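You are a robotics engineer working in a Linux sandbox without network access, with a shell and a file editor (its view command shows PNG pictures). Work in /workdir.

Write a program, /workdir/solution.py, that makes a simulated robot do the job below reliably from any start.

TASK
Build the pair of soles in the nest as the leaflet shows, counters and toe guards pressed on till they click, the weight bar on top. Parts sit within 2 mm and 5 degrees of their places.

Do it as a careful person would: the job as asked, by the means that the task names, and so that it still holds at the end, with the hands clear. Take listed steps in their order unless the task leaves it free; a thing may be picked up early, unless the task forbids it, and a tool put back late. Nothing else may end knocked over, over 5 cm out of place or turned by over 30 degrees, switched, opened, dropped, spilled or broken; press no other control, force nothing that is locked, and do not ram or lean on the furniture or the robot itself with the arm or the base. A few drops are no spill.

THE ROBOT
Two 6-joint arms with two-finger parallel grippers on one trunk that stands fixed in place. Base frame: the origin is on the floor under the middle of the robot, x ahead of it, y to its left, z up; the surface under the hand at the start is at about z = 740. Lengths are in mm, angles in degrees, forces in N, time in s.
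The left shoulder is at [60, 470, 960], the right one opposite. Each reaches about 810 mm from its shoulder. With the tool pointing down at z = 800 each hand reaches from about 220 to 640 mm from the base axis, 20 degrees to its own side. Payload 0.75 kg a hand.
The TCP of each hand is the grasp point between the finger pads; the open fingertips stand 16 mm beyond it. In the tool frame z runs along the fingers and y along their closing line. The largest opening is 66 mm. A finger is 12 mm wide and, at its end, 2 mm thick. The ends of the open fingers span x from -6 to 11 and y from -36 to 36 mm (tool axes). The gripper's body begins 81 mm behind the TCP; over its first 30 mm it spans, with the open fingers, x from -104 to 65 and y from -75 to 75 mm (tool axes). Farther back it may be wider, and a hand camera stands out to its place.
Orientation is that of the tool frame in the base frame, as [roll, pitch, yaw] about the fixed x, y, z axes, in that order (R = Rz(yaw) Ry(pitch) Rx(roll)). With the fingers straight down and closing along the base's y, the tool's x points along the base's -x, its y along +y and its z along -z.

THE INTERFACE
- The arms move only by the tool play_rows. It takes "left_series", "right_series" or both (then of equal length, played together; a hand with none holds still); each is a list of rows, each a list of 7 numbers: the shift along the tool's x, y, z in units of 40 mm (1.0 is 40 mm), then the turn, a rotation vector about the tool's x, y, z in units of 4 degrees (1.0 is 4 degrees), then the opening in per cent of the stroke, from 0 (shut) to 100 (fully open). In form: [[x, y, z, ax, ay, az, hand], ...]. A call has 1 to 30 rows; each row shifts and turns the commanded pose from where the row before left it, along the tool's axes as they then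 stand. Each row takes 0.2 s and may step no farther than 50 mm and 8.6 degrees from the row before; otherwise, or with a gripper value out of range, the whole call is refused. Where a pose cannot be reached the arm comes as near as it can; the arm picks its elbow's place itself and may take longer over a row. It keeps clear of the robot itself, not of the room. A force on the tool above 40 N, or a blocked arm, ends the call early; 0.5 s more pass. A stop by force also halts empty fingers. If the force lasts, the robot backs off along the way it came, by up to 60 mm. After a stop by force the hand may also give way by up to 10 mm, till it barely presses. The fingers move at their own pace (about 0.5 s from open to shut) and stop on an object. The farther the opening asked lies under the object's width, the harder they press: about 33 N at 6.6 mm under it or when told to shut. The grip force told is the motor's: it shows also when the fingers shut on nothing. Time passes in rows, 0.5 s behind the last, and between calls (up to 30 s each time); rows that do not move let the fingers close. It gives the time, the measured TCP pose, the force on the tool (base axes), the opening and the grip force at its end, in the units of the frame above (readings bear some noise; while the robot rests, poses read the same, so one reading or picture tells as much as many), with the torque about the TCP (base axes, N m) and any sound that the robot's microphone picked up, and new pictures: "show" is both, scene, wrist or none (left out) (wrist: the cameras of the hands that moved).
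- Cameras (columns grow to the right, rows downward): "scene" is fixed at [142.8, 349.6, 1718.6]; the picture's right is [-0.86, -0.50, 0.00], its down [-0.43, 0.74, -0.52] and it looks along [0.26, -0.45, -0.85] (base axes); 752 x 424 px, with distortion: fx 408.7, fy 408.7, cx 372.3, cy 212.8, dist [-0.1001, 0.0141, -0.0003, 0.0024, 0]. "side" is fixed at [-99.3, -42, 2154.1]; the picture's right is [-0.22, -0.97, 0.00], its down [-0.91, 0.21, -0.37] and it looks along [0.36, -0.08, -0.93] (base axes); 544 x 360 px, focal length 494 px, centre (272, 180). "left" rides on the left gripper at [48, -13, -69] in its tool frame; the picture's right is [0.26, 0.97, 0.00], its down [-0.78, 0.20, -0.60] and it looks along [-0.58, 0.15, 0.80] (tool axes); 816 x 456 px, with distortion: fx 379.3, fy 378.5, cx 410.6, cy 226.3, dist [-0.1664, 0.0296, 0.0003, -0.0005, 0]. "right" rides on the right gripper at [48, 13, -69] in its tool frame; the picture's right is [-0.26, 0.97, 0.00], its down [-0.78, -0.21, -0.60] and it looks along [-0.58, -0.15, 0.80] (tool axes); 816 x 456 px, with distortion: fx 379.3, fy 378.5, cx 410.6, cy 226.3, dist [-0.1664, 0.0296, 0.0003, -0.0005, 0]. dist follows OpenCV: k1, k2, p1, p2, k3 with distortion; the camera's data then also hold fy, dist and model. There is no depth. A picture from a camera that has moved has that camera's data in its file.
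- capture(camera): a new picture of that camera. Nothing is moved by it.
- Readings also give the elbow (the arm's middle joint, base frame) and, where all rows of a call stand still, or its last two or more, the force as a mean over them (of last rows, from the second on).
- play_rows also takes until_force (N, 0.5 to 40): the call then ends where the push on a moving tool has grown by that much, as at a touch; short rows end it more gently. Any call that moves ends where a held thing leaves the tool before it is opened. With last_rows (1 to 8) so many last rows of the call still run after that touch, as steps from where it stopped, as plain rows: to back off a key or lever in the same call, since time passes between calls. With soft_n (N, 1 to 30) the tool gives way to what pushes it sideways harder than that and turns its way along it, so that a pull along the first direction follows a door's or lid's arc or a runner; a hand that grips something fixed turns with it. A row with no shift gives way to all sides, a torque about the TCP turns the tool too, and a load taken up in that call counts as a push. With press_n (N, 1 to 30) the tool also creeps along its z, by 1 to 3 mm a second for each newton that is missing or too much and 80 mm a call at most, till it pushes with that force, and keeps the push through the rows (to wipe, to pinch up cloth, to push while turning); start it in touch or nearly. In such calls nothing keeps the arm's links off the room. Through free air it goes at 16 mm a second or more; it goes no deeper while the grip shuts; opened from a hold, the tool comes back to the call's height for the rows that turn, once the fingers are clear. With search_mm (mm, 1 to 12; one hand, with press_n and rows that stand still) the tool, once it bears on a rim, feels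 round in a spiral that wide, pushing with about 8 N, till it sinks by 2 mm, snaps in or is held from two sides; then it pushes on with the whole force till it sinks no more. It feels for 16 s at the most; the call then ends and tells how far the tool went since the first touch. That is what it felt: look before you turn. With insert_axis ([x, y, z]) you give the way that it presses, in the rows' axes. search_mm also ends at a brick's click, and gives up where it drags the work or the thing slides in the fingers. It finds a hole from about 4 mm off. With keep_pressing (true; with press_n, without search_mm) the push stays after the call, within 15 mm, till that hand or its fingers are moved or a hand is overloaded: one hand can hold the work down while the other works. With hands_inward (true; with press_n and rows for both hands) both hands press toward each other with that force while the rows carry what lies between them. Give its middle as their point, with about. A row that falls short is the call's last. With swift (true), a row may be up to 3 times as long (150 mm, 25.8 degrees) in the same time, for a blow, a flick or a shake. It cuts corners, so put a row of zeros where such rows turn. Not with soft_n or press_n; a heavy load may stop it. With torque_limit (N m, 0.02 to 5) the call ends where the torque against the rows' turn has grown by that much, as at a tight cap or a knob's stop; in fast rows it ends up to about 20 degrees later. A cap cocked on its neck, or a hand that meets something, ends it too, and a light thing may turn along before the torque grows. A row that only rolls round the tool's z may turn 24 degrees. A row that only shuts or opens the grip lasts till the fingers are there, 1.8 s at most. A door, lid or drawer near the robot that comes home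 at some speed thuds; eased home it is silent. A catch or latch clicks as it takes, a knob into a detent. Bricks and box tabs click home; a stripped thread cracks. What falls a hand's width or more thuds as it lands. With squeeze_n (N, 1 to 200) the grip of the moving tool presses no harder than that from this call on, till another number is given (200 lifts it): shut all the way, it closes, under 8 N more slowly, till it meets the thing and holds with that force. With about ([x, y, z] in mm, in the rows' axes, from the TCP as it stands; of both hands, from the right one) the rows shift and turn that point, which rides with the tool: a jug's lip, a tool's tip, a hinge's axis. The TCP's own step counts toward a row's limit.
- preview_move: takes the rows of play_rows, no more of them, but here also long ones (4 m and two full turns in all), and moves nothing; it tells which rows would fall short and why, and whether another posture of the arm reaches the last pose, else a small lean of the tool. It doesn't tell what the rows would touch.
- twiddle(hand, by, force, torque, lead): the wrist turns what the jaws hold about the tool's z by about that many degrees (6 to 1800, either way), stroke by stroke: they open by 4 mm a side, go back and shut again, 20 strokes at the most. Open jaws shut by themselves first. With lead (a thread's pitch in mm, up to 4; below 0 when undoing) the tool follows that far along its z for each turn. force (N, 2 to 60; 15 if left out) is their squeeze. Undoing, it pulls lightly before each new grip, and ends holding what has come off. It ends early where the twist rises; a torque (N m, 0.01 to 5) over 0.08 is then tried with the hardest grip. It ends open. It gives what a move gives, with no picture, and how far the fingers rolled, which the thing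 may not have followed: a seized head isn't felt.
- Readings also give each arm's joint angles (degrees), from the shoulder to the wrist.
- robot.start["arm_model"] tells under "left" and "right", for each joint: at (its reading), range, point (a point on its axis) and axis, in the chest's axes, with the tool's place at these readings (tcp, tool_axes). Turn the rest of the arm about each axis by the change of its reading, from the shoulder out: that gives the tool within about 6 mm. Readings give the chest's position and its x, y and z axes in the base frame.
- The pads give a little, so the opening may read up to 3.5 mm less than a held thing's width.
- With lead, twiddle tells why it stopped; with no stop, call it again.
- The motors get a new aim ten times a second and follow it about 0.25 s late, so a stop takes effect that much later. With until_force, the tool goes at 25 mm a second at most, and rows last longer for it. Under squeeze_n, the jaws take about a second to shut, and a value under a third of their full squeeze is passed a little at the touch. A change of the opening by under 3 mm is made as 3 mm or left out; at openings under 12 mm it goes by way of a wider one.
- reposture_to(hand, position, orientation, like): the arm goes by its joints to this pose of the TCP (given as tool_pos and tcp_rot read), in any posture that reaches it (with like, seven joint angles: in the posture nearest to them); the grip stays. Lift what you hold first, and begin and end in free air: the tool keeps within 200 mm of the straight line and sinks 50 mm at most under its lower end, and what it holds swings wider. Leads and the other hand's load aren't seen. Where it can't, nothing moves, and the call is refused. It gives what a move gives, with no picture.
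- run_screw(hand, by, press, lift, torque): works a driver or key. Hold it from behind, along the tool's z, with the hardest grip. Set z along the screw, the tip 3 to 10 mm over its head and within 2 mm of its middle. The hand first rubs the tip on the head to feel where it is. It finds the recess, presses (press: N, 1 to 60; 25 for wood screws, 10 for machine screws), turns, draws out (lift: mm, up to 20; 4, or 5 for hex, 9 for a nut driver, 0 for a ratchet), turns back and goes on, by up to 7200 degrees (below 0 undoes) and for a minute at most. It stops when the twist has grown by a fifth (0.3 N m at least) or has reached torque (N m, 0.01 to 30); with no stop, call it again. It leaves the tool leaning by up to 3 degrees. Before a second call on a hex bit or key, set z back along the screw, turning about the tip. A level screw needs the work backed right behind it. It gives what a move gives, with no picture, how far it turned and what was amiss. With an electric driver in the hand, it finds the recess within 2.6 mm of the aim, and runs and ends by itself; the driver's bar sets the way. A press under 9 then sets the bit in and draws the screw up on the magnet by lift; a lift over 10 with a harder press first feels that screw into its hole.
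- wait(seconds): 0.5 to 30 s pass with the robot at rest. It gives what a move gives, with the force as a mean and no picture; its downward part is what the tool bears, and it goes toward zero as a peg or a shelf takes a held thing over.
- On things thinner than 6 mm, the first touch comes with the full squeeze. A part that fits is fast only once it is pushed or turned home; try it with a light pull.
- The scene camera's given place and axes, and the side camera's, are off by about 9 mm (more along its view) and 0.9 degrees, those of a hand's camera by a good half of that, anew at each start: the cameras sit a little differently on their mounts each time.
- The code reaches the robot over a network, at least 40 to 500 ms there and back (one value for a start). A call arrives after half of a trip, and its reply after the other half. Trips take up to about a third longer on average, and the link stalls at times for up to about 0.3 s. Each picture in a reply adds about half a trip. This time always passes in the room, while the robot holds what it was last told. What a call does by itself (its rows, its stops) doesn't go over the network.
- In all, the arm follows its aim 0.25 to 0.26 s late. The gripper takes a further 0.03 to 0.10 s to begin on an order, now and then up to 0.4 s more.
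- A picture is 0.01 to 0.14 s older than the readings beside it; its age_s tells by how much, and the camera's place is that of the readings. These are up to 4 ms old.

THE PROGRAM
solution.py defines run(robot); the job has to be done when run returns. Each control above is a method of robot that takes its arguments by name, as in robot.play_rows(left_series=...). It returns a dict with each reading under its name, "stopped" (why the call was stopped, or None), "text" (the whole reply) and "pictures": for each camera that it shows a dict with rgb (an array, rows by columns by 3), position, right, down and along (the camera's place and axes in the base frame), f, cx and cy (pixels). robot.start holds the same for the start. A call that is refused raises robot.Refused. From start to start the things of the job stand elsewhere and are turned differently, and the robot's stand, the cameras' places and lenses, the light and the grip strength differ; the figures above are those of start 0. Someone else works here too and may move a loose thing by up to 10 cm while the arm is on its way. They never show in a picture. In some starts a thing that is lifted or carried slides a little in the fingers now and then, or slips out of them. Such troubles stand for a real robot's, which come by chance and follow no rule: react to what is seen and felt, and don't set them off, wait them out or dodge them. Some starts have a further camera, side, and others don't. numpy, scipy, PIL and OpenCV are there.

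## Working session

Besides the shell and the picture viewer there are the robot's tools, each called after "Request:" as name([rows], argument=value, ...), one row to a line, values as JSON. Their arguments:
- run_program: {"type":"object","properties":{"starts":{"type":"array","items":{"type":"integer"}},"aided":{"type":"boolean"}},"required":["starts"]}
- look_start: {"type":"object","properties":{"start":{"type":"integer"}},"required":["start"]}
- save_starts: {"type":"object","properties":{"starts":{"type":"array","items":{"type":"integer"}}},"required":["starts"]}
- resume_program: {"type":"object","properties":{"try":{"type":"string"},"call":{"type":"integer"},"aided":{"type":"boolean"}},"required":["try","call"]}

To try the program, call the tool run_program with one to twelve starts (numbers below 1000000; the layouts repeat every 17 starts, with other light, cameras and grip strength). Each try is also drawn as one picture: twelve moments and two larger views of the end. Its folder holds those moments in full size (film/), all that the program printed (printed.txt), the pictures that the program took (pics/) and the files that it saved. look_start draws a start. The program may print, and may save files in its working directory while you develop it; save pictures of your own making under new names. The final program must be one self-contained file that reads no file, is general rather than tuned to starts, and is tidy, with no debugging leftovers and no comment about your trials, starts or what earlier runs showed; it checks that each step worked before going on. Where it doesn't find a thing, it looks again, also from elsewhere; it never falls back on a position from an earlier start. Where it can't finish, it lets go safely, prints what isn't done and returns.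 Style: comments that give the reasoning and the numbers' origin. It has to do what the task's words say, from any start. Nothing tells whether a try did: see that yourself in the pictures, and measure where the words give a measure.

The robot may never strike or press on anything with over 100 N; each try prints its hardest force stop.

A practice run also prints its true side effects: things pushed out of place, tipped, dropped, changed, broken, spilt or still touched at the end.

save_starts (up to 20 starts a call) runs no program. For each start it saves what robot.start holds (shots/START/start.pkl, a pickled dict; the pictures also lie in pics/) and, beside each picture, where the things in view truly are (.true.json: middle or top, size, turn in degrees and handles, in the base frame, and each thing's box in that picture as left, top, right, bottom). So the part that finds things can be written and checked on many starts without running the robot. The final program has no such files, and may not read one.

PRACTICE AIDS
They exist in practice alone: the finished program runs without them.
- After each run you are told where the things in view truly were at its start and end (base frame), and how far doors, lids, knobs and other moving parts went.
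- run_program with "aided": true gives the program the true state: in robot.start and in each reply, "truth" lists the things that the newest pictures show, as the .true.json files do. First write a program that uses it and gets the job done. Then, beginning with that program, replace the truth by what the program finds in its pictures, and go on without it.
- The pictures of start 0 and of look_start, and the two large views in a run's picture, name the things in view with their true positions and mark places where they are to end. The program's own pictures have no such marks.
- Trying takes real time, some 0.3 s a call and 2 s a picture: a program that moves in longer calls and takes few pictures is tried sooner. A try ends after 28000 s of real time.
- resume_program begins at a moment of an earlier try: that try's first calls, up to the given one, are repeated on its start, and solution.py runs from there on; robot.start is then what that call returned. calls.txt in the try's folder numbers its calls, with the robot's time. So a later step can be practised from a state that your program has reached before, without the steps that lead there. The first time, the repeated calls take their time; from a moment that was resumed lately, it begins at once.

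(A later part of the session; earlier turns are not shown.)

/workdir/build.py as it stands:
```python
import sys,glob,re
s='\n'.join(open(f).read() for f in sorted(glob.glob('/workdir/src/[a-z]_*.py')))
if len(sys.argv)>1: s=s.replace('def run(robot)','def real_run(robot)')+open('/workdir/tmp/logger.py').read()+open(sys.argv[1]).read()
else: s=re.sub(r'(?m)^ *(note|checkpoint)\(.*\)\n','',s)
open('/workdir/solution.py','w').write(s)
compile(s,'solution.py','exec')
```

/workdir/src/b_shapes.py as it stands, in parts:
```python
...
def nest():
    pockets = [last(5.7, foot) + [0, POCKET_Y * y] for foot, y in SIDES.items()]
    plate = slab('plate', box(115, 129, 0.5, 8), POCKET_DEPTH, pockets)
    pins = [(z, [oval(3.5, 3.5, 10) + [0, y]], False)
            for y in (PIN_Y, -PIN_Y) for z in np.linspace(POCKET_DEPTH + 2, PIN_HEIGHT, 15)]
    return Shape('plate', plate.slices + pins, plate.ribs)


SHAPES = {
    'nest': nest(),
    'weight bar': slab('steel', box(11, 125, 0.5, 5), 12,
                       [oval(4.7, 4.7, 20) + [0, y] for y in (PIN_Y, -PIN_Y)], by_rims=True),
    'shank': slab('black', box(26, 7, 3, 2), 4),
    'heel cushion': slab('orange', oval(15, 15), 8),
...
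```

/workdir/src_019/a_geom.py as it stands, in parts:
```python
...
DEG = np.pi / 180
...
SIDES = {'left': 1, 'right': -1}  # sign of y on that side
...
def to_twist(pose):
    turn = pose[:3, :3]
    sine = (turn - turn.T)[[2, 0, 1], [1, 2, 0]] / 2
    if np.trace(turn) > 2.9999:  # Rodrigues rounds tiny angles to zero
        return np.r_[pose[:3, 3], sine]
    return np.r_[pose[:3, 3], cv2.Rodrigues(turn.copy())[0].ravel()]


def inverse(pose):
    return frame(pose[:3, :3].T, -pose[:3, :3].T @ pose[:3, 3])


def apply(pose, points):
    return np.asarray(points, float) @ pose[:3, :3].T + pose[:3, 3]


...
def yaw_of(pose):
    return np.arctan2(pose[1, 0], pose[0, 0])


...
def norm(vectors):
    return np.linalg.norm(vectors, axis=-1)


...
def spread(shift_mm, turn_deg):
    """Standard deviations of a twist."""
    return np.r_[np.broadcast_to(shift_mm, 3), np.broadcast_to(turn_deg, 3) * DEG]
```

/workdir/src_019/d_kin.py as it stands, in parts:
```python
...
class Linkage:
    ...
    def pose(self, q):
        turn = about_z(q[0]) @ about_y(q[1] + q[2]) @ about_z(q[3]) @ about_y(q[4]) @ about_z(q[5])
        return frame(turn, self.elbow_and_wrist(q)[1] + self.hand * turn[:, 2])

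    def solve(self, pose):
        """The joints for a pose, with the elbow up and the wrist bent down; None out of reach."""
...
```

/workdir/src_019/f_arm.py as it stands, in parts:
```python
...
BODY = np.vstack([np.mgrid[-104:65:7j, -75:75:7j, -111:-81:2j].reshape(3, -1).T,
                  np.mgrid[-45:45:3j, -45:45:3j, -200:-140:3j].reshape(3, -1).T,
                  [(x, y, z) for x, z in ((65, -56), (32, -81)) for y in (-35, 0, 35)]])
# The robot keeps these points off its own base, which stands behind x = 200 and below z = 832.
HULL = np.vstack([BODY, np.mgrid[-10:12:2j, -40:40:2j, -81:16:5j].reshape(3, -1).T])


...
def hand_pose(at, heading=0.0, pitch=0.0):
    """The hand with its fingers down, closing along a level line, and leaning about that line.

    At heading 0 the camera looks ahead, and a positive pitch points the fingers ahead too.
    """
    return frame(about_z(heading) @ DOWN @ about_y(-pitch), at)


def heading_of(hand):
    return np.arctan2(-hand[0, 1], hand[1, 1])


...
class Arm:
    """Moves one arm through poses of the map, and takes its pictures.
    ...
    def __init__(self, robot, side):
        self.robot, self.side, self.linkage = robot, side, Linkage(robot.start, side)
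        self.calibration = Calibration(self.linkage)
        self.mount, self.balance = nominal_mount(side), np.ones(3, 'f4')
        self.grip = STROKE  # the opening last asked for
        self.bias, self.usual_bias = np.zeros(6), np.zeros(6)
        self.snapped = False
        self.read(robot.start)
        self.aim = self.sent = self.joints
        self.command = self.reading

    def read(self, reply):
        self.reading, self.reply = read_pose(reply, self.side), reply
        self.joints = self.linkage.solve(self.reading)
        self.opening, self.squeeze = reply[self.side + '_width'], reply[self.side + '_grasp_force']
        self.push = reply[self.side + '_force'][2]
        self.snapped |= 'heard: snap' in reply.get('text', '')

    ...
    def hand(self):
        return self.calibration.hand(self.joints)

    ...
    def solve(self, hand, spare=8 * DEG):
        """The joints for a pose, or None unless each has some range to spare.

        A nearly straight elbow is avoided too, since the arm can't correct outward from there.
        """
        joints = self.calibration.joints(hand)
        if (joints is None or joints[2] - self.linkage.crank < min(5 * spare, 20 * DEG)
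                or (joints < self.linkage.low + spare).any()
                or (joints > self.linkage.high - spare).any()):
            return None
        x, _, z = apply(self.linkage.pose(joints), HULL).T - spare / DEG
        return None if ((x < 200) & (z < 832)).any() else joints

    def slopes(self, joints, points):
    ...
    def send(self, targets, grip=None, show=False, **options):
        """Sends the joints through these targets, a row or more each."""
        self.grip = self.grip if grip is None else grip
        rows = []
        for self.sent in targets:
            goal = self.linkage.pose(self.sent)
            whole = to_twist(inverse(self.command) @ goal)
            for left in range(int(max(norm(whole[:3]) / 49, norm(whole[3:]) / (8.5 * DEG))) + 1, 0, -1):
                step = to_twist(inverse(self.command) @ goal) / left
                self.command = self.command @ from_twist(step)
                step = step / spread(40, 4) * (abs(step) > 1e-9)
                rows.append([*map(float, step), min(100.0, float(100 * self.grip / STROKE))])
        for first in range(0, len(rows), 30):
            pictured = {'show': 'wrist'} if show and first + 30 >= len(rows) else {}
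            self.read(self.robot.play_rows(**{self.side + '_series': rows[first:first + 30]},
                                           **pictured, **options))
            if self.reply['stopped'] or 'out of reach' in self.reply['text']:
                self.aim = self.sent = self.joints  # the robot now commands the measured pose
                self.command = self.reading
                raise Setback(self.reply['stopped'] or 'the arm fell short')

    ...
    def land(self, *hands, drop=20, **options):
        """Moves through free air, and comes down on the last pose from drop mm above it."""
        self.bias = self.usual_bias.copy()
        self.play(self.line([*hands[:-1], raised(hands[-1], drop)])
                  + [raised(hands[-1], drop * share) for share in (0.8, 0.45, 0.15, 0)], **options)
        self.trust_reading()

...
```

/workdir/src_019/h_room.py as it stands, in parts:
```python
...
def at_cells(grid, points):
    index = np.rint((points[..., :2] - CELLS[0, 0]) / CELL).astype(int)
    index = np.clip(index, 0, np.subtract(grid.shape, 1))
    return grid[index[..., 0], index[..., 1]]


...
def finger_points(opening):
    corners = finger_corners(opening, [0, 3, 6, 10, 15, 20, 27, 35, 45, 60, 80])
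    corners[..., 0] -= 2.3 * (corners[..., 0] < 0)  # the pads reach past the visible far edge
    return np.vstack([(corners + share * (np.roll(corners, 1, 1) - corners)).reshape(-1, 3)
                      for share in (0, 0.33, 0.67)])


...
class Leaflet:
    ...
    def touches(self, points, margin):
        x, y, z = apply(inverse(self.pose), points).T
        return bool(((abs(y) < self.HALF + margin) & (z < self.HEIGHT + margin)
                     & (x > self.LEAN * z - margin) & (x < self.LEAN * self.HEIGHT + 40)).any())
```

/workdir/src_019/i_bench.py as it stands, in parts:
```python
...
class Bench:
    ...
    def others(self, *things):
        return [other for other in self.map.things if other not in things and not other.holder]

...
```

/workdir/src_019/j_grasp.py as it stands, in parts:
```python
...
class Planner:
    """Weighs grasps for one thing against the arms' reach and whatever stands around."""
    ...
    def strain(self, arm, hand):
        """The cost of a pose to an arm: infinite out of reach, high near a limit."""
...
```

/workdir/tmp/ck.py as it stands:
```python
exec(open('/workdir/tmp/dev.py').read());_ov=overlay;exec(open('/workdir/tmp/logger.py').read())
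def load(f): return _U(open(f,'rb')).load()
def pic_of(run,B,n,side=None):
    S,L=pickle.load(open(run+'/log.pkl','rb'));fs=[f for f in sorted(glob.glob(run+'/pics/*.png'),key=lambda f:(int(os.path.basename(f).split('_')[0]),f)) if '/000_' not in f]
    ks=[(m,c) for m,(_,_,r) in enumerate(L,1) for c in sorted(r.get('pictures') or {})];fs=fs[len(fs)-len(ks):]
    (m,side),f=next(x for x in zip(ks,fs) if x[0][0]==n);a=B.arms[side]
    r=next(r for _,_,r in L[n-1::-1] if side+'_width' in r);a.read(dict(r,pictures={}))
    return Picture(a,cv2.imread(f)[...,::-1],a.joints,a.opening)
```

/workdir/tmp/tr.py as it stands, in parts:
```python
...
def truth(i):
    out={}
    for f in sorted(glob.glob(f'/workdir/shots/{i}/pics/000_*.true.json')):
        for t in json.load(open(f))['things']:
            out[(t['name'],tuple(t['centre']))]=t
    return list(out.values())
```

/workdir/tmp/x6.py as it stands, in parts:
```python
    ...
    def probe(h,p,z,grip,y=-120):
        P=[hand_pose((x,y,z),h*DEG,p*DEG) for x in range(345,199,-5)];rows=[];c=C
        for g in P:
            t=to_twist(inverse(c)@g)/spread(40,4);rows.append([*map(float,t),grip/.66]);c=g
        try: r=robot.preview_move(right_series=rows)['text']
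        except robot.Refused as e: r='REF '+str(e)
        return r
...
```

```bash
cd /workdir && cat > tmp/w5.py <<'E'
import pickle,glob,numpy as np
mx=[]
for f in sorted(glob.glob('runs/01[5-9]*/log.pkl')):
    S,L=pickle.load(open(f,'rb'))
    for n,(name,kw,r) in enumerate(L,1):
        if 'out of reach' in r.get('text','') or name=='preview_move': print(f,n,name,r['text'][:400].replace('\n',' | '))
        if name=='play_rows' and '019' in f:
            s='left' if 'left_series' in kw else 'right'
            if r[s+'_tool_pos'][2]>810: mx.append(r[s+'_force'][2])
print(np.percentile(mx,[0,1,10,50,90,99,100]),len(mx))
E
python tmp/w5.py | head -20; grep -l preview_move tmp/*.py; cat tmp/x7.py | head -40
```

```text
runs/019_start8/log.pkl 258 play_rows time_s: 577.5 | left_tool_pos: [326.0, 520.7, 1001.7] | left_tcp_rot: [-179.5, 1.5, -178.4] | left_force: [-4.3, 0.6, -1.1] | left_wrist_torque: [-0.07, 0.11, -0.01] | left_width: 65.9 | left_grasp_force: 0.1 | left_joint angles: [-11.4, -16.3, 0.0, 118.5, 0.8, 76.5, -10.0] | left_elbow: [33.0, 465.1, 1265.0] | right_tool_pos: [257.7, -385.8, 803.5] | right_tcp_rot: [-177.9, -2.1, 2.1] | right_force: [2.1, 0.1, 5.3] | ri
runs/019_start8/log.pkl 260 play_rows time_s: 580.8 | left_tool_pos: [326.4, 521.0, 1001.8] | left_tcp_rot: [-179.5, 1.5, -178.4] | left_force: [-2.2, 0.2, 0.1] | left_wrist_torque: [-0.09, 0.07, -0.02] | left_width: 65.9 | left_grasp_force: 0.0 | left_joint angles: [-11.3, -16.3, 0.0, 118.4, 0.7, 76.5, -10.0] | left_elbow: [34.0, 465.1, 1264.9] | right_tool_pos: [251.9, -386.5, 806.2] | right_tcp_rot: [-178.5, -0.9, 2.8] | right_force: [1.5, 1.5, 7.0] | rig
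runs/019_start8/log.pkl 262 play_rows time_s: 584.1 | left_tool_pos: [326.6, 521.0, 1001.9] | left_tcp_rot: [-179.5, 1.5, -178.5] | left_force: [-1.7, -0.6, 0.6] | left_wrist_torque: [-0.04, 0.08, 0.0] | left_width: 65.9 | left_grasp_force: 0.1 | left_joint angles: [-11.3, -16.3, 0.0, 118.4, 0.7, 76.5, -10.0] | left_elbow: [34.0, 465.1, 1264.9] | right_tool_pos: [251.8, -385.4, 805.1] | right_tcp_rot: [-178.5, -1.4, 2.3] | right_force: [2.3, -0.1, 6.0] | rig
runs/019_start8/log.pkl 264 play_rows time_s: 587.3 | left_tool_pos: [326.8, 521.1, 1002.0] | left_tcp_rot: [-179.5, 1.6, -178.5] | left_force: [-2.4, -0.2, 0.1] | left_wrist_torque: [-0.04, 0.04, -0.03] | left_width: 65.9 | left_grasp_force: 0.1 | left_joint angles: [-11.3, -16.2, 0.0, 118.4, 0.7, 76.5, -10.0] | left_elbow: [34.0, 465.1, 1264.9] | right_tool_pos: [253.4, -386.7, 805.7] | right_tcp_rot: [-178.3, -1.4, 2.5] | right_force: [2.1, 1.1, 6.1] | ri
runs/019_start8/log.pkl 266 play_rows time_s: 590.6 | left_tool_pos: [326.9, 521.1, 1002.0] | left_tcp_rot: [-179.5, 1.6, -178.5] | left_force: [-1.8, 0.3, -0.2] | left_wrist_torque: [-0.04, 0.05, 0.05] | left_width: 65.9 | left_grasp_force: 0.1 | left_joint angles: [-11.3, -16.2, 0.0, 118.4, 0.7, 76.5, -10.0] | left_elbow: [34.0, 465.1, 1264.9] | right_tool_pos: [254.2, -386.5, 805.2] | right_tcp_rot: [-178.5, -1.2, 2.5] | right_force: [2.7, 0.6, 6.1] | rig
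runs/019_start8/log.pkl 268 play_rows time_s: 593.8 | left_tool_pos: [327.0, 520.8, 1002.1] | left_tcp_rot: [-179.6, 1.6, -178.5] | left_force: [-2.0, 0.4, 0.3] | left_wrist_torque: [-0.03, 0.02, -0.02] | left_width: 65.9 | left_grasp_force: 0.0 | left_joint angles: [-11.3, -16.2, 0.0, 118.3, 0.7, 76.4, -10.0] | left_elbow: [34.0, 465.1, 1264.9] | right_tool_pos: [254.7, -386.5, 805.5] | right_tcp_rot: [-178.1, -1.4, 3.0] | right_force: [2.3, 1.2, 6.0] | rig
runs/019_start8/log.pkl 270 play_rows time_s: 597.1 | left_tool_pos: [327.0, 520.8, 1002.0] | left_tcp_rot: [-179.6, 1.6, -178.5] | left_force: [-1.9, 0.9, -0.1] | left_wrist_torque: [-0.04, 0.01, 0.01] | left_width: 65.9 | left_grasp_force: 0.0 | left_joint angles: [-11.3, -16.2, 0.0, 118.3, 0.7, 76.4, -10.0] | left_elbow: [34.0, 465.1, 1264.9] | right_tool_pos: [254.5, -384.1, 803.1] | right_tcp_rot: [-178.6, -1.5, 2.4] | right_force: [3.1, 0.2, 5.2] | rig
runs/019_start8/log.pkl 272 play_rows time_s: 600.3 | left_tool_pos: [327.1, 520.8, 1002.0] | left_tcp_rot: [-179.6, 1.6, -178.5] | left_force: [-1.4, 0.6, 1.0] | left_wrist_torque: [0.01, 0.02, -0.04] | left_width: 65.9 | left_grasp_force: 0.2 | left_joint angles: [-11.3, -16.2, 0.0, 118.3, 0.7, 76.4, -10.0] | left_elbow: [34.0, 465.1, 1264.9] | right_tool_pos: [253.2, -387.9, 806.9] | right_tcp_rot: [-178.2, -1.6, 2.5] | right_force: [1.9, 0.7, 5.7] | righ
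runs/019_start8/log.pkl 274 play_rows time_s: 603.4 | left_tool_pos: [327.1, 520.8, 1001.9] | left_tcp_rot: [-179.6, 1.5, -178.5] | left_force: [-1.4, -0.1, 0.5] | left_wrist_torque: [-0.01, -0.03, 0.0] | left_width: 65.9 | left_grasp_force: 0.0 | left_joint angles: [-11.3, -16.2, 0.0, 118.3, 0.7, 76.4, -10.0] | left_elbow: [34.0, 465.1, 1264.9] | right_tool_pos: [253.8, -385.2, 802.9] | right_tcp_rot: [-178.4, -1.3, 2.7] | right_force: [1.8, 2.0, 5.5] | rig
runs/019_start8/log.pkl 276 play_rows time_s: 606.6 | left_tool_pos: [327.2, 520.8, 1001.9] | left_tcp_rot: [-179.6, 1.5, -178.5] | left_force: [-0.8, -0.9, -0.1] | left_wrist_torque: [-0.01, 0.04, 0.0] | left_width: 65.9 | left_grasp_force: 0.1 | left_joint angles: [-11.3, -16.1, 0.0, 118.3, 0.7, 76.4, -10.0] | left_elbow: [34.0, 465.1, 1264.9] | right_tool_pos: [254.9, -387.1, 803.0] | right_tcp_rot: [-178.3, -1.2, 2.1] | right_force: [3.7, 0.4, 6.4] | rig
[-6.    -4.418 -2.2   -0.3    2.     4.33   6.7  ] 695
tmp/w5.py
tmp/x6.py
def main(robot):
    arms={s:Arm(robot,s) for s in SIDES};out=[]
    for s,a in arms.items(): a.move(raised(a.hand,max(0,1000-a.hand[2,3])),hand_pose((330,400*SIDES[s],1000)))
    arms['right'].land(hand_pose((350,-200,860)));arms['left'].land(hand_pose((330,130,860),-40*DEG,15*DEG))
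    aim={s:a.linkage.solve(a.command) for s,a in arms.items()}
    def go(d,tag,n=1):
        kw={}
        for s,a in arms.items():
            rows=[]
            for k in range(n):
                aim[s]=aim[s]+d*DEG/n;g=a.linkage.pose(aim[s]);t=to_twist(inverse(a.command)@g)/spread(40,4);a.command=g;rows.append([*map(float,t),100])
            kw[s+'_series']=rows
        r=robot.play_rows(**kw)
        for s,a in arms.items(): a.read(r);out.append((s,tag,aim[s].copy(),a.joints,np.array(r[s+'_joint angles'])[[0,1,3,4,5,6]],r['time_s']))
    for j,(big,st,mid,nm) in enumerate([(2,.06,.12,10),(2,.06,.2,12),(2,.06,.15,12),(4,.15,.3,12),(3,.12,.15,10),(4,.2,.3,10)]):
        e=np.eye(6)[j]
        go(e*big,(j,'big'),2);go(e*0,(j,'still'))
        for k in range(8): go(e*st,(j,'+'))
        for k in range(nm): go(-e*mid,(j,'rev'))
        for k in range(8): go(-e*st,(j,'-'))
        for k in range(3): go(-e*st*3,(j,'--'))
        go(e*0,(j,'still'))
    pickle.dump(out,open('exp.pkl','wb'))
```

```bash
cd /workdir && cat tmp/x6.py; python - <<'E'
import pickle,glob
S,L=pickle.load(open('runs/019_start8/log.pkl','rb'));print(L[257][2]['text'][-420:])
for f in sorted(glob.glob('runs/*/log.pkl')):
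    S,L=pickle.load(open(f,'rb'))
    t=[r['text'] for n,k,r in L if n=='preview_move']
    if t: print(f,len(t),t[0][:500],'\n',t[-1][:500])
E
cat runs/014_start4/out.txt | head -40
```

```text
import re
def main(robot):
    a=Arm(robot,'right');out=[]
    a.land(hand_pose((400,-200,900),60*DEG));C=a.reading
    def probe(h,p,z,grip,y=-120):
        P=[hand_pose((x,y,z),h*DEG,p*DEG) for x in range(345,199,-5)];rows=[];c=C
        for g in P:
            t=to_twist(inverse(c)@g)/spread(40,4);rows.append([*map(float,t),grip/.66]);c=g
        try: r=robot.preview_move(right_series=rows)['text']
        except robot.Refused as e: r='REF '+str(e)
        return r
    print(probe(180,0,764,60));print(probe(0,0,764,60))
    for h in (0,45,90,135,180,-45,-90):
        for p in (-20,0,20):
            for z,g in ((764,60),(764,14),(790,60),(790,14)):
                r=probe(h,p,z,g);out.append((h,p,z,g,r))
    pickle.dump(out,open('probe.pkl','wb'))
grasp_force: 0.0
right_joint angles: [22.0, -1.3, 0.0, 150.7, 2.7, 27.8, -162.5]
right_elbow: [109.0, -450.1, 1261.1]
right hand out of reach, approached as far as the arm can: row 1 (row 1: the arm would meet the robot's body; short by 4.0 mm and 0.0 degrees)
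right joints allow a turn about the tool's z of: [320.0, 0.0]
chest position: [0.1, 0.2, 960.1]
chest axes: [[1.0, 0.0, 0.0], [0.0, 1.0, 0.0], [0.0, 0.0, 1.0]]
right hand would fall short: row 30 (row 30: the arm would meet the robot's body; short by 5.0 mm and 0.0 degrees; no clear posture reaches the last pose from here; it does with the tool turned by [-11.0, 11.0, 0.0] degrees about the base axes)
right hand would fall short: row 24, 25, 26, 27, 28, 29, 30 (row 24: the arm would meet the robot's body; short by 3.0 mm and 0.0 degrees; no clear posture reaches the last pose from here; it does with the tool turned by [-11.0, 11.0, 0.0] degrees about the base axes)
cpu 0.211979558 sim 3.8Traceback (most recent call last):
  File "<stdin>", line 4, in <module>
ValueError: too many values to unpack (expected 2)
```

```bash
cd /workdir && cat > tmp/x10.py <<'E'
import re
def main(robot):
    side='right' if os.getcwd().endswith('1') else 'left';sg=SIDES[side]
    a=Arm(robot,side);out=[]
    a.land(hand_pose((400,400*sg,900),0));C=a.reading
    for y in ((330,410,490,570) if side=='right' else (370,450,530,250)):
      for h in (0,60,120,150,175,-175,-150,-120,-60):
        for p in (-20,0,20):
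            for z in (760,810,900):
                P=[hand_pose((x,y*sg,z),h*DEG,p*DEG) for x in range(360,189,-6)]
                P=[g for g in P if (lambda q:q is not None and (q>a.linkage.low+.02).all() and (q<a.linkage.high-.02).all())(a.linkage.solve(g))]
                if len(P)<3: continue
                rows=[];c=C
                for g in P:
                    t=to_twist(inverse(c)@g)/spread(40,4);rows.append([*map(float,t),90]);c=g
                try: r=robot.preview_move(**{side+'_series':rows})['text']
                except robot.Refused as e: r='REF '+str(e)
                out.append((side,h,p,P,r))
    pickle.dump(out,open('probe.pkl','wb'))
E
python build.py tmp/x10.py
```

```text
(no output)
```

Request:
run_program(starts=[1,2])

```text
start 1: the program ran to its end; ended at 63 s after 315 calls; force stops 0; side effects: none; picture: runs/020_start1/film.png
truly, at the start (base frame, mm): left outsole middle [294.0, 102.0, 745.0], turned -85.0 degrees; left midsole middle [289.0, 202.0, 747.0], turned -89.0 degrees; heel cushion middle [285.0, 405.0, 744.0], turned 44.0 degrees; ball pad middle [405.0, 412.0, 744.0], turned 168.0 degrees; side pad middle [564.0, 299.0, 744.0], turned 109.0 degrees; shank middle [680.0, 178.0, 742.0], turned 97.0 degrees; left insole middle [308.0, 301.0, 752.0], turned -92.0 degrees; right outsole middle [340.0, -307.0, 745.0], turned -96.0 degrees; right midsole middle [282.0, -419.0, 747.0], turned -92.0 degrees; heel cushion middle [524.0, -215.0, 744.0], turned 38.0 degrees; ball pad middle [614.0, -384.0, 744.0], turned 32.0 degrees; side pad middle [438.0, -426.0, 744.0], turned -95.0 degrees; shank middle [503.0, -482.0, 744.0], turned -14.0 degrees; right insole middle [280.0, -525.0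, 752.0], turned -89.0 degrees; weight bar middle [467.0, -86.0, 746.0], turned -90.0 degrees; left heel counter middle [499.0, 370.0, 757.0], turned 121.0 degrees
truly, at the end (base frame, mm): left outsole middle [294.0, 102.0, 745.0], turned -85.0 degrees; left midsole middle [289.0, 202.0, 747.0], turned -89.0 degrees; heel cushion middle [285.0, 405.0, 744.0], turned 44.0 degrees; ball pad middle [405.0, 412.0, 744.0], turned 168.0 degrees; side pad middle [564.0, 299.0, 744.0], turned 109.0 degrees; shank middle [680.0, 178.0, 742.0], turned 97.0 degrees; left insole middle [308.0, 301.0, 752.0], turned -92.0 degrees; right outsole middle [340.0, -307.0, 745.0], turned -96.0 degrees; right midsole middle [282.0, -419.0, 747.0], turned -92.0 degrees; heel cushion middle [524.0, -215.0, 744.0], turned 38.0 degrees; ball pad middle [614.0, -384.0, 744.0], turned 32.0 degrees; side pad middle [438.0, -426.0, 744.0], turned -95.0 degrees; shank middle [503.0, -482.0, 744.0], turned -14.0 degrees; right insole middle [280.0, -525.0, 752.0], turned -89.0 degrees; weight bar middle [467.0, -86.0, 746.0], turned -90.0 degrees; left heel counter middle [499.0, 370.0, 757.0], turned 121.0 degrees

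start 2: the program ran to its end; ended at 147 s after 316 calls; force stops 0; side effects: none; picture: runs/020_start2/film.png
truly, at the start (base frame, mm): left outsole middle [368.0, 104.0, 745.0], turned -78.0 degrees; left midsole middle [359.0, 221.0, 747.0], turned -95.0 degrees; heel cushion middle [621.0, 342.0, 744.0], turned 2.0 degrees; ball pad middle [577.0, 89.0, 744.0], turned 71.0 degrees; side pad middle [662.0, 150.0, 744.0], turned 7.0 degrees; shank middle [317.0, 369.0, 742.0], turned 77.0 degrees; left insole middle [343.0, 313.0, 752.0], turned -90.0 degrees; right outsole middle [332.0, -317.0, 745.0], turned -99.0 degrees; right midsole middle [327.0, -429.0, 747.0], turned -91.0 degrees; heel cushion middle [609.0, -442.0, 744.0], turned -138.0 degrees; ball pad middle [475.0, -418.0, 744.0], turned -166.0 degrees; side pad middle [518.0, -414.0, 744.0], turned 105.0 degrees; shank middle [591.0, -236.0, 742.0], turned 99.0 degrees; right insole middle [338.0, -524.0, 752.0], turned -94.0 degrees; weight bar middle [515.0, -159.0, 746.0], turned -92.0 degrees; left heel counter middle [732.0, 164.0, 757.0], turned -174.0 degrees
truly, at the end (base frame, mm): left outsole middle [368.0, 104.0, 745.0], turned -78.0 degrees; left midsole middle [359.0, 221.0, 747.0], turned -95.0 degrees; heel cushion middle [621.0, 342.0, 744.0], turned 2.0 degrees; ball pad middle [577.0, 89.0, 744.0], turned 71.0 degrees; side pad middle [662.0, 150.0, 744.0], turned 7.0 degrees; shank middle [317.0, 369.0, 742.0], turned 77.0 degrees; left insole middle [343.0, 313.0, 752.0], turned -90.0 degrees; right outsole middle [332.0, -317.0, 745.0], turned -99.0 degrees; right midsole middle [327.0, -429.0, 747.0], turned -91.0 degrees; heel cushion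 middle [609.0, -442.0, 744.0], turned -138.0 degrees; ball pad middle [475.0, -418.0, 744.0], turned -166.0 degrees; side pad middle [518.0, -414.0, 744.0], turned 105.0 degrees; shank middle [591.0, -236.0, 742.0], turned 99.0 degrees; right insole middle [338.0, -524.0, 752.0], turned -94.0 degrees; weight bar middle [515.0, -159.0, 746.0], turned -92.0 degrees; left heel counter middle [732.0, 164.0, 757.0], turned -174.0 degrees
```

```bash
cd /workdir && cat > tmp/w6.py <<'E'
exec(open('/workdir/tmp/dev.py').read())
import re,collections
D=pickle.load(open('runs/020_start1/probe.pkl','rb'))+pickle.load(open('runs/020_start2/probe.pkl','rb'))
why=collections.Counter();rows=[]
for side,h,p,P,r in D:
    m=re.search(r'\(row (\d+): ([^;]*)',r);why[m and m.group(2)]+=1
    k=int(m.group(1))-1 if m else None
    if k is None: rows.append((side,h,p,P[-1],'ok'));continue
    if 'body' in m.group(2): rows.append((side,h,p,P[k],'body' if k else 'first'))
print(why)
def feats(side,g):
    H=apply(g,HULL);r=norm(H[:,:2]-[60,470*SIDES[side]])
    return [r[H[:,2]<z].min() if (H[:,2]<z).any() else 999 for z in (832,880,960,1100)],H[H[:,2]<832,0].min() if (H[:,2]<832).any() else 999
for side,h,p,g,t in rows:
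    f,x=feats(side,g)
    if t!='ok' and x>202 and p==0: print(side[0],h,p,g[:3,3].round(),t,np.round(f),round(x))
pickle.dump(rows,open('tmp/probe_rows.pkl','wb'))
print('ok ones')
for side,h,p,g,t in rows:
    f,x=feats(side,g)
    if t=='ok' and (x<195 or f[3]<110) and p==0: print(side[0],h,p,g[:3,3].round(),t,np.round(f),round(x))
E
python tmp/w6.py | head -120
```

```text
Counter({"the arm would meet the robot's body": 361, None: 189, 'joint 6 at its end (1 is at the shoulder)': 74, "the arm can't take that pose from this posture": 5})
r 175 0 [ 264. -410.  760.] body [192.  94.  94.  94.] 251
r 175 0 [ 240. -410.  810.] body [168. 168.  70.  70.] 227
r -150 0 [ 264. -410.  760.] body [197. 103. 103. 103.] 235
r -150 0 [ 240. -410.  810.] body [176. 176.  83.  83.] 211
r 0 0 [ 216. -490.  810.] body [145.  92.  91.  91.] 204
r 60 0 [ 192. -490.  900.] body [999. 999.  91.  51.] 999
r 120 0 [ 192. -490.  900.] body [999. 999.  98.  30.] 999
r 150 0 [ 264. -490.  760.] body [182.  83.  83.  83.] 235
r 150 0 [ 240. -490.  810.] body [159. 159.  62.  62.] 211
r -175 0 [ 276. -490.  760.] body [203. 110. 110. 110.] 263
r -175 0 [ 252. -490.  810.] body [180. 180.  86.  86.] 239
r -150 0 [ 258. -490.  760.] body [170.  71.  71.  71.] 229
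r -150 0 [ 234. -490.  810.] body [146. 146.  47.  47.] 205
r -60 0 [ 198. -490.  900.] body [999. 999.  78.  41.] 999
r -175 0 [ 234. -570.  760.] body [172.  73.  73.  73.] 221
l -175 0 [228. 370. 760.] body [166.  67.  67.  67.] 215
l 0 0 [216. 450. 810.] body [145.  92.  91.  91.] 204
l 60 0 [192. 450. 900.] body [999. 999.  91.  51.] 999
l 150 0 [270. 450. 760.] body [188.  89.  89.  89.] 241
l 150 0 [246. 450. 810.] body [165. 165.  67.  67.] 217
l -175 0 [270. 450. 760.] body [197. 104. 104. 104.] 257
l -175 0 [246. 450. 810.] body [174. 174.  80.  80.] 233
l -150 0 [258. 450. 760.] body [170.  71.  71.  71.] 229
l -60 0 [192. 450. 900.] body [999. 999.  72.  35.] 999
l 0 0 [216. 530. 810.] body [145.  94.  92.  92.] 204
l 175 0 [270. 530. 760.] body [198. 100. 100. 100.] 257
l 175 0 [246. 530. 810.] body [174. 174.  76.  76.] 233
l -150 0 [270. 530. 760.] body [202. 108. 108. 108.] 241
l -150 0 [246. 530. 810.] body [181. 181.  88.  88.] 217
l -60 0 [192. 530. 900.] body [999. 999. 104.  70.] 999
ok ones
r 0 0 [ 192. -330.  810.] ok [156. 125.  93.  93.] 180
r 0 0 [ 192. -330.  900.] ok [999. 999. 125.  93.] 999
r 120 0 [ 192. -330.  900.] ok [999. 999. 150. 110.] 999
r 175 0 [ 192. -330.  900.] ok [999. 999. 156.  77.] 999
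r -120 0 [ 192. -330.  900.] ok [999. 999. 177.  83.] 999
r -60 0 [ 192. -330.  900.] ok [999. 999. 151. 110.] 999
r 0 0 [ 192. -410.  900.] ok [999. 999.  72.  68.] 999
r 60 0 [ 192. -410.  900.] ok [999. 999.  72.  54.] 999
r 120 0 [ 192. -410.  900.] ok [999. 999. 104.  70.] 999
r 150 0 [ 192. -410.  900.] ok [999. 999. 108.  44.] 999
r 175 0 [ 192. -410.  900.] ok [999. 999. 120.  23.] 999
r -150 0 [ 198. -410.  900.] ok [999. 999. 141.  46.] 999
r -120 0 [ 192. -410.  900.] ok [999. 999. 117.  17.] 999
r -60 0 [ 192. -410.  900.] ok [999. 999. 104.  70.] 999
r 0 0 [ 192. -490.  900.] ok [999. 999.  69.  67.] 999
r 150 0 [ 192. -490.  900.] ok [999. 999. 115.  20.] 999
r -175 0 [ 192. -490.  900.] ok [999. 999. 120.  27.] 999
r -150 0 [ 192. -490.  900.] ok [999. 999. 104.   8.] 999
r -120 0 [ 192. -490.  900.] ok [999. 999.  93.  49.] 999
r 0 0 [ 192. -570.  900.] ok [999. 999.  93.  72.] 999
r 60 0 [ 192. -570.  900.] ok [999. 999. 125.  89.] 999
r 120 0 [ 192. -570.  900.] ok [999. 999. 145.  50.] 999
r -175 0 [ 192. -570.  900.] ok [999. 999. 133.  41.] 999
r -150 0 [ 192. -570.  900.] ok [999. 999. 125.  78.] 999
r -120 0 [ 192. -570.  900.] ok [999. 999. 125.  90.] 999
r -60 0 [ 192. -570.  900.] ok [999. 999.  92.  88.] 999
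l 0 0 [192. 370. 810.] ok [134.  93.  72.  72.] 180
l 0 0 [192. 370. 900.] ok [999. 999.  93.  72.] 999
l 60 0 [192. 370. 900.] ok [999. 999. 125.  89.] 999
l 120 0 [192. 370. 900.] ok [999. 999. 145.  50.] 999
l -175 0 [192. 370. 900.] ok [999. 999. 133.  41.] 999
l -150 0 [192. 370. 900.] ok [999. 999. 125.  78.] 999
l -120 0 [192. 370. 900.] ok [999. 999. 125.  90.] 999
l -60 0 [192. 370. 900.] ok [999. 999.  92.  88.] 999
l 0 0 [192. 450. 900.] ok [999. 999.  69.  67.] 999
l 120 0 [192. 450. 900.] ok [999. 999.  98.  30.] 999
l 150 0 [192. 450. 900.] ok [999. 999. 115.  20.] 999
l -175 0 [192. 450. 900.] ok [999. 999. 120.  27.] 999
l -150 0 [192. 450. 900.] ok [999. 999. 104.   8.] 999
l -120 0 [192. 450. 900.] ok [999. 999.  93.  49.] 999
l 0 0 [192. 530. 900.] ok [999. 999.  72.  68.] 999
l 60 0 [192. 530. 900.] ok [999. 999.  72.  54.] 999
l 120 0 [192. 530. 900.] ok [999. 999. 104.  70.] 999
l 150 0 [192. 530. 900.] ok [999. 999. 108.  44.] 999
l 175 0 [192. 530. 900.] ok [999. 999. 120.  23.] 999
l -150 0 [198. 530. 900.] ok [999. 999. 141.  46.] 999
l -120 0 [192. 530. 900.] ok [999. 999. 117.  17.] 999
l 0 0 [192. 250. 810.] ok [216. 197. 160. 160.] 180
```

```bash
cd /workdir && cat > tmp/w7.py <<'E'
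exec(open('/workdir/tmp/dev.py').read())
import re
D=pickle.load(open('runs/020_start1/probe.pkl','rb'))+pickle.load(open('runs/020_start2/probe.pkl','rb'))
ok,bad=[],[]
for side,h,p,P,r in D:
    m=re.search(r'would fall short: row ([\d, ]+)\(row (\d+): ([^;]*)',r)
    if m and 'body' not in m.group(3): continue
    k=int(m.group(2))-1 if m else len(P)
    ok+=[(side,g) for g in P[:k]]
    if m: bad.append((side,P[k],h,p))
def marg(side,g,pts,zs,rs):
    H=apply(g,HULL);old=((H[:,0]<200)&(H[:,2]<832)).any()
    Q=apply(g,pts);return old,(norm(Q[:,:2]-[60,470*SIDES[side]])-np.interp(Q[:,2],zs,rs)).min()
for name,pts in (('back',np.array([(-104,0,-81),(-104,0,-111),(65,0,-56),(65,0,-111)])),('rail',np.array([(-104,0,-81),(65,0,-56),(0,75,-81),(0,-75,-81)])),('cut',np.array([(-104,0,-81),(65,35,-56),(65,-35,-56),(0,75,-81),(0,-75,-81)]))):
  for zs,rs in (((850,900,960),(124,100,80)),((850,1000),(126,60)),((850,1000),(130,75))):
    b=[(marg(s,g,pts,zs,rs),s,g,h,p) for s,g,h,p in bad];o=[marg(s,g,pts,zs,rs) for s,g in ok]
    miss=[(round(m[1]),s[0],h,p,g[:3,3].round().tolist()) for m,s,g,h,p in b if not m[0] and m[1]>0]
    print(name,zs,rs,'missed',len(miss),'over',sum(1 for m in o if not m[0] and m[1]<0),len(o),sorted(miss)[::-1][:5])
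E
python tmp/w7.py
```

```text
back (850, 900, 960) (124, 100, 80) missed 72 over 168 12652 [(144, 'l', -120, 0, [240.0, 250.0, 760.0]), (104, 'r', 120, 0, [240.0, -330.0, 760.0]), (93, 'r', -120, 0, [240.0, -570.0, 760.0]), (93, 'l', -120, 0, [240.0, 370.0, 760.0]), (73, 'r', 120, 0, [240.0, -410.0, 760.0])]
back (850, 1000) (126, 60) missed 66 over 149 12652 [(142, 'l', -120, 0, [240.0, 250.0, 760.0]), (102, 'r', 120, 0, [240.0, -330.0, 760.0]), (91, 'r', -120, 0, [240.0, -570.0, 760.0]), (91, 'l', -120, 0, [240.0, 370.0, 760.0]), (84, 'l', 120, -20, [192.0, 530.0, 900.0])]
back (850, 1000) (130, 75) missed 54 over 268 12652 [(138, 'l', -120, 0, [240.0, 250.0, 760.0]), (98, 'r', 120, 0, [240.0, -330.0, 760.0]), (87, 'r', -120, 0, [240.0, -570.0, 760.0]), (87, 'l', -120, 0, [240.0, 370.0, 760.0]), (72, 'l', 120, 20, [192.0, 530.0, 900.0])]
rail (850, 900, 960) (124, 100, 80) missed 57 over 218 12652 [(92, 'l', -120, 0, [240.0, 250.0, 760.0]), (58, 'l', 120, 0, [240.0, 250.0, 760.0]), (32, 'r', -60, -20, [192.0, -490.0, 900.0]), (32, 'l', -60, -20, [192.0, 450.0, 900.0]), (30, 'r', 120, 0, [240.0, -330.0, 760.0])]
rail (850, 1000) (126, 60) missed 52 over 167 12652 [(90, 'l', -120, 0, [240.0, 250.0, 760.0]), (56, 'l', 120, 0, [240.0, 250.0, 760.0]), (44, 'r', 120, 20, [192.0, -490.0, 900.0]), (44, 'l', 120, 20, [192.0, 450.0, 900.0]), (41, 'r', -60, -20, [192.0, -490.0, 900.0])]
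rail (850, 1000) (130, 75) missed 27 over 348 12652 [(86, 'l', -120, 0, [240.0, 250.0, 760.0]), (52, 'l', 120, 0, [240.0, 250.0, 760.0]), (30, 'r', 120, 20, [192.0, -490.0, 900.0]), (30, 'l', 120, 20, [192.0, 450.0, 900.0]), (28, 'r', -60, -20, [192.0, -490.0, 900.0])]
cut (850, 900, 960) (124, 100, 80) missed 52 over 283 12652 [(92, 'l', -120, 0, [240.0, 250.0, 760.0]), (58, 'l', 120, 0, [240.0, 250.0, 760.0]), (30, 'r', 120, 0, [240.0, -330.0, 760.0]), (25, 'r', 120, 20, [192.0, -490.0, 900.0]), (25, 'l', 120, 20, [192.0, 450.0, 900.0])]
cut (850, 1000) (126, 60) missed 47 over 239 12652 [(90, 'l', -120, 0, [240.0, 250.0, 760.0]), (56, 'l', 120, 0, [240.0, 250.0, 760.0]), (44, 'r', 120, 20, [192.0, -490.0, 900.0]), (44, 'l', 120, 20, [192.0, 450.0, 900.0]), (28, 'r', 120, 0, [240.0, -330.0, 760.0])]
cut (850, 1000) (130, 75) missed 23 over 446 12652 [(86, 'l', -120, 0, [240.0, 250.0, 760.0]), (52, 'l', 120, 0, [240.0, 250.0, 760.0]), (30, 'r', 120, 20, [192.0, -490.0, 900.0]), (30, 'l', 120, 20, [192.0, 450.0, 900.0]), (24, 'r', 120, 0, [240.0, -330.0, 760.0])]
```

```bash
cd /workdir && cat > tmp/w8.py <<'E'
exec(open('/workdir/tmp/dev.py').read())
import re
from scipy.optimize import differential_evolution
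D=pickle.load(open('runs/020_start1/probe.pkl','rb'))+pickle.load(open('runs/020_start2/probe.pkl','rb'))
C=[]
for side,h,p,P,r in D:
    m=re.search(r'would fall short: row ([\d, ]+)\(row (\d+): ([^;]*)',r)
    if m and 'body' not in m.group(3): continue
    k=int(m.group(2))-1 if m else len(P)
    old=next((g[0,3] for g in P if ((apply(g,HULL)[:,0]<200)&(apply(g,HULL)[:,2]<832)).any()),0)
    if abs(P[0][1,3])==250 and P[0][2,3]<900: print(h,p,P[0][2,3],P[k][0,3] if m else 0,old,end=' | ')
    C.append((side,np.array(P),k))
E
python tmp/w8.py
```

```text
0 -20 760.0 0 216.0 | 0 -20 810.0 0 216.0 | 0 0 760.0 228.0 264.0 | 0 0 810.0 0 210.0 | 0 20 760.0 258.0 288.0 | 0 20 810.0 198.0 210.0 | 60 -20 760.0 228.0 240.0 | 60 -20 810.0 216.0 240.0 | 60 0 760.0 240.0 258.0 | 60 0 810.0 222.0 240.0 | 60 20 760.0 252.0 306.0 | 60 20 810.0 228.0 240.0 | 120 -20 760.0 258.0 330.0 | 120 -20 810.0 228.0 240.0 | 120 0 760.0 240.0 234.0 | 120 0 810.0 222.0 234.0 | 120 20 760.0 0 0 | 120 20 810.0 0 0 | -175 -20 760.0 318.0 336.0 | -175 -20 810.0 204.0 210.0 | -175 0 760.0 204.0 210.0 | -175 0 810.0 192.0 210.0 | -175 20 760.0 0 216.0 | -175 20 810.0 0 216.0 | -150 -20 760.0 306.0 354.0 | -150 -20 810.0 222.0 228.0 | -150 0 760.0 222.0 228.0 | -150 0 810.0 210.0 228.0 | -150 20 760.0 204.0 228.0 | -150 20 810.0 198.0 228.0 | -120 -20 760.0 258.0 330.0 | -120 -20 810.0 228.0 240.0 | -120 0 760.0 240.0 234.0 | -120 0 810.0 222.0 234.0 | -120 20 760.0 228.0 240.0 | -120 20 810.0 216.0 240.0 | -60 -20 760.0 222.0 240.0 | -60 -20 810.0 216.0 240.0 | -60 0 760.0 240.0 258.0 | -60 0 810.0 222.0 240.0 | -60 20 760.0 252.0 306.0 | -60 20 810.0 228.0 240.0 | 
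```

```bash
cd /workdir && cat >> tmp/w8.py <<'E'
print()
HULL = np.array([(-104, 0, -81), (34, 0, -56), (34, 0, -81), (0, 75, -81), (0, -75, -81)] + [(x, y * s, z) for x in (-10, 12) for y, z in ((36, 16), (40, -22), (48, -56)) for s in (-1, 1)])
for sp in (0,4):
  miss=[];over=[]
  for side,P,k in C:
    def hit(g):
        Q=apply(g,HULL);x,_,z=Q.T-sp
        return ((x<200)&(z<832)).any() or (norm(Q[:,:2]-[60,470*SIDES[side]])-sp<np.interp(z,(850,1000),(130,75))).any()
    j=next((i for i,g in enumerate(P) if hit(g)),len(P))
    if j>k: miss.append((6*(j-k),P[k][:3,3].round().tolist(),round(heading_of(P[k])/DEG)))
    else: over.append(6*(k-j))
  print(sp,len(miss),sorted(miss)[::-1][:14],np.percentile(over,[50,75,90,99]))
E
python tmp/w8.py | tail -2
```

```text
0 16 [(24, [246.0, 530.0, 810.0], 0), (18, [252.0, -490.0, 810.0], 0), (12, [300.0, 530.0, 810.0], 175), (12, [300.0, -410.0, 810.0], 175), (12, [276.0, -490.0, 810.0], -150), (12, [246.0, 450.0, 810.0], 0), (12, [234.0, -410.0, 810.0], 0), (6, [294.0, 450.0, 810.0], 150), (6, [294.0, -490.0, 810.0], 150), (6, [294.0, -570.0, 810.0], 150), (6, [270.0, 450.0, 810.0], -150), (6, [258.0, 530.0, 760.0], 60), (6, [246.0, -410.0, 810.0], -120), (6, [240.0, 530.0, 810.0], 150)] [ 6. 18. 24. 48.]
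4 8 [(18, [246.0, 530.0, 810.0], 0), (12, [252.0, -490.0, 810.0], 0), (6, [300.0, 530.0, 810.0], 175), (6, [300.0, -410.0, 810.0], 175), (6, [276.0, -490.0, 810.0], -150), (6, [246.0, 450.0, 810.0], 0), (6, [234.0, -410.0, 810.0], 0), (6, [216.0, 530.0, 810.0], 0)] [12. 24. 30. 54.]
```

```bash
cd /workdir && python - <<'E'
p='/workdir/src/f_arm.py';s=open(p).read()
s=s.replace('''# The robot keeps these points off its own base, which stands behind x = 200 and below z = 832.
HULL = np.vstack([BODY, np.mgrid[-10:12:2j, -40:40:2j, -81:16:5j].reshape(3, -1).T])
''','''# The corners of the gripper that the robot keeps off its own body, as preview_move shows.
HULL = np.array([(-104, 0, -81), (34, 0, -56), (34, 0, -81), (0, 75, -81), (0, -75, -81)]
                + [(x, sign * y, z) for x in (-10, 12) for sign in (-1, 1)
                   for y, z in ((36, 16), (40, -22), (48, -56))])
''')
s=s.replace('''        x, _, z = apply(self.linkage.pose(joints), HULL).T - spare / DEG
        return None if ((x < 200) & (z < 832)).any() else joints
''','''        hull, margin = apply(self.linkage.pose(joints), HULL), spare / DEG
        # The base stands behind x = 200 and below z = 832, a tapering pedestal under the shoulder.
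        on_base = (hull[:, ::2] - margin < (200, 832)).all(1)
        on_pedestal = (norm(hull[:, :2] - self.linkage.shoulder[:2]) - margin
                       < np.interp(hull[:, 2], (850, 1000), (130, 75)))
        barred = spare > 3 * DEG and any(abs(joints - bad).max() < 8 * DEG for bad in self.barred)
        return None if barred or (on_base | on_pedestal).any() else joints
''')
s=s.replace('''        self.snapped = False
        self.read(robot.start)''','''        self.snapped = False
        self.barred = []  # joints at which the arm fell short
        self.read(robot.start)''')
s=s.replace('''            if self.reply['stopped'] or 'out of reach' in self.reply['text']:
''','''            short = 'out of reach' in self.reply['text']
            if short or self.reply['stopped']:
                self.barred += [self.joints] * short
''')
open(p,'w').write(s)
E
cat > tmp/w9.py <<'E'
exec(open('/workdir/tmp/ck.py').read())
import collections
for st,pt in ((1,(680,178)),(2,(732,164))):
    B=pickle.load(open(f'tmp/B{st}.pkl','rb'));B.__class__=Job;B.built={}
    for a in B.arms.values(): a.barred=[]
    for t in B.map.things: t.shape=SHAPES[t.name]
    t=min(B.map.things,key=lambda t:norm(t.pose[:2,3]-pt));print(t.name,t.pose[:3,3],yaw_of(t.pose)/DEG,'leaflet',B.leaflet.pose[:3,3],yaw_of(B.leaflet.pose)/DEG,B.nest.pose[:3,3])
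    print([(o.name,o.pose[:2,3].round().tolist()) for o in B.others(t) if norm(o.pose[:2,3]-pt)<160])
    P=Planner(B,t);c=collections.Counter();a=B.arms['left'];print(a.linkage.upper,a.linkage.fore,a.linkage.hand,a.linkage.crank/DEG,a.linkage.low/DEG,a.linkage.high/DEG)
    for g in P.grasps:
      for a in B.arms.values():
        h=t.pose@g.hand
        if P.strain(a,h)==np.inf: c['strain']+=1;continue
        f,b=apply(h,finger_points(g.opening)),apply(h,BODY);lv=np.maximum(f[:,2],f[:,2].min()+2)
        r=((at_cells(P.heights,f)>lv).any(),(at_cells(P.far,b)>b[:,2]-8).any(),B.leaflet.touches(np.vstack([b,f]),6));c[a.side,round(np.degrees(np.arcsin(g.hand[2,0]))),round(heading_of(h)/DEG),tuple(map(int,r))]+=1
    print(c)
E
python tmp/w9.py
```

```text
shank [678.45 181.74 739.79] 7.146998279071765 leaflet [ 578.99 -109.68  739.99] -1.7130247331704558 [ 321.72 -104.81  747.92]
[]
305.7940156379781 300.0323482559839 199.82134520616157 11.227640095341433 [-175. -104.    2. -175. -105. -175.] [175.  70. 178. 175. 126. 175.]
Counter({'strain': 506, ('left', -42, 7, (0, 0, 1)): 7, ('left', 42, -173, (0, 1, 1)): 7, ('left', -35, 7, (0, 0, 1)): 4, ('left', 35, -173, (0, 0, 1)): 4})
left heel counter [728.32 165.79 739.97] -84.41872590607869 leaflet [ 640.17 -106.27  739.97] -0.2320247426812011 [ 366.64 -103.48  747.95]
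[('side pad', [658.0, 152.0])]
305.8563061308365 299.95027921307224 199.71534743228924 11.231805914831446 [-175. -104.    2. -175. -105. -175.] [175.  70. 178. 175. 126. 175.]
Counter({'strain': 572})
```

Request:
look_start(start=2)

```text
time_s: 0.0
left_tool_pos: [341.5, 92.3, 972.4]
left_tcp_rot: [179.5, -0.5, 179.9]
left_force: [0.8, 0.2, 0.2]
left_wrist_torque: [-0.03, 0.02, 0.02]
left_width: 66.1
left_grasp_force: 0.0
left_joint angles: [53.3, 23.9, 0.0, 73.4, 0.1, 83.5, 53.1]
left_elbow: [165.0, 329.0, 1210.0]
right_tool_pos: [343.4, -279.3, 1007.3]
right_tcp_rot: [-179.6, -0.4, -179.9]
right_force: [0.4, 0.0, -0.1]
right_wrist_torque: [0.01, -0.01, 0.0]
right_width: 66.1
right_grasp_force: 0.1
right_joint angles: [34.0, -2.1, 0.0, 102.6, -0.1, 80.1, 33.9]
right_elbow: [99.9, -443.1, 1262.0]
chest position: [-0.0, 0.0, 960.0]
chest axes: [[1.0, 0.0, 0.0], [0.0, 1.0, 0.0], [0.0, 0.0, 1.0]]
pictures: runs/021_start2/pics/000_scene.png, runs/021_start2/pics/000_right.png, runs/021_start2/pics/000_left.png, runs/021_start2/pics/000_side.png
```

```bash
cd /workdir && python - <<'E'
import cv2,numpy as np
a=cv2.imread('runs/021_start2/pics/000_scene.png');b=cv2.imread('shots/2/pics/000_scene.png');c=cv2.imread('shots/1/pics/000_scene.png')
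cv2.imwrite('tmp/a.png',np.vstack([cv2.resize(x[30:330,120:560],None,fx=2,fy=2,interpolation=cv2.INTER_CUBIC) for x in (b,c)]))
E
python - <<'E'
import sys;sys.path.insert(0,'/workdir/tmp');from tr import truth
import numpy as np
for i in range(17):
    T=truth(i);o=[]
    for t in T:
        x,y,z=t['centre'];d=np.hypot(x-60,abs(y)-470)
        if d>655: o.append('%s(%d,%d) %d yaw%d'%(t['name'],x,y,d,t.get('turn',t.get('yaw',0)) if not isinstance(t.get('turn'),list) else 0))
    print(i,len(T),o)
print(T[0])
E
```

```text
0 16 ['heel cushion(560,45) 656 yaw-98', 'left heel counter(639,33) 725 yaw40']
1 16 ['shank(680,178) 685 yaw97']
2 16 ['side pad(662,150) 681 yaw7', 'left heel counter(732,164) 738 yaw-174']
3 16 []
4 16 []
5 16 ['ball pad(652,151) 672 yaw55']
6 16 []
7 16 []
8 16 []
9 16 ['heel cushion(696,138) 717 yaw33']
10 16 ['shank(623,99) 674 yaw74']
11 16 []
12 16 []
13 16 []
14 16 []
15 16 []
16 16 []
{'name': 'left outsole', 'centre': [374.0, 259.0, 745.0], 'size': [78.0, 201.0, 10.0], 'yaw': -85.0, 'tilt': 0, 'foot_top_z': [740.0, 750.0], 'box': [184, 113, 235, 162]}
```

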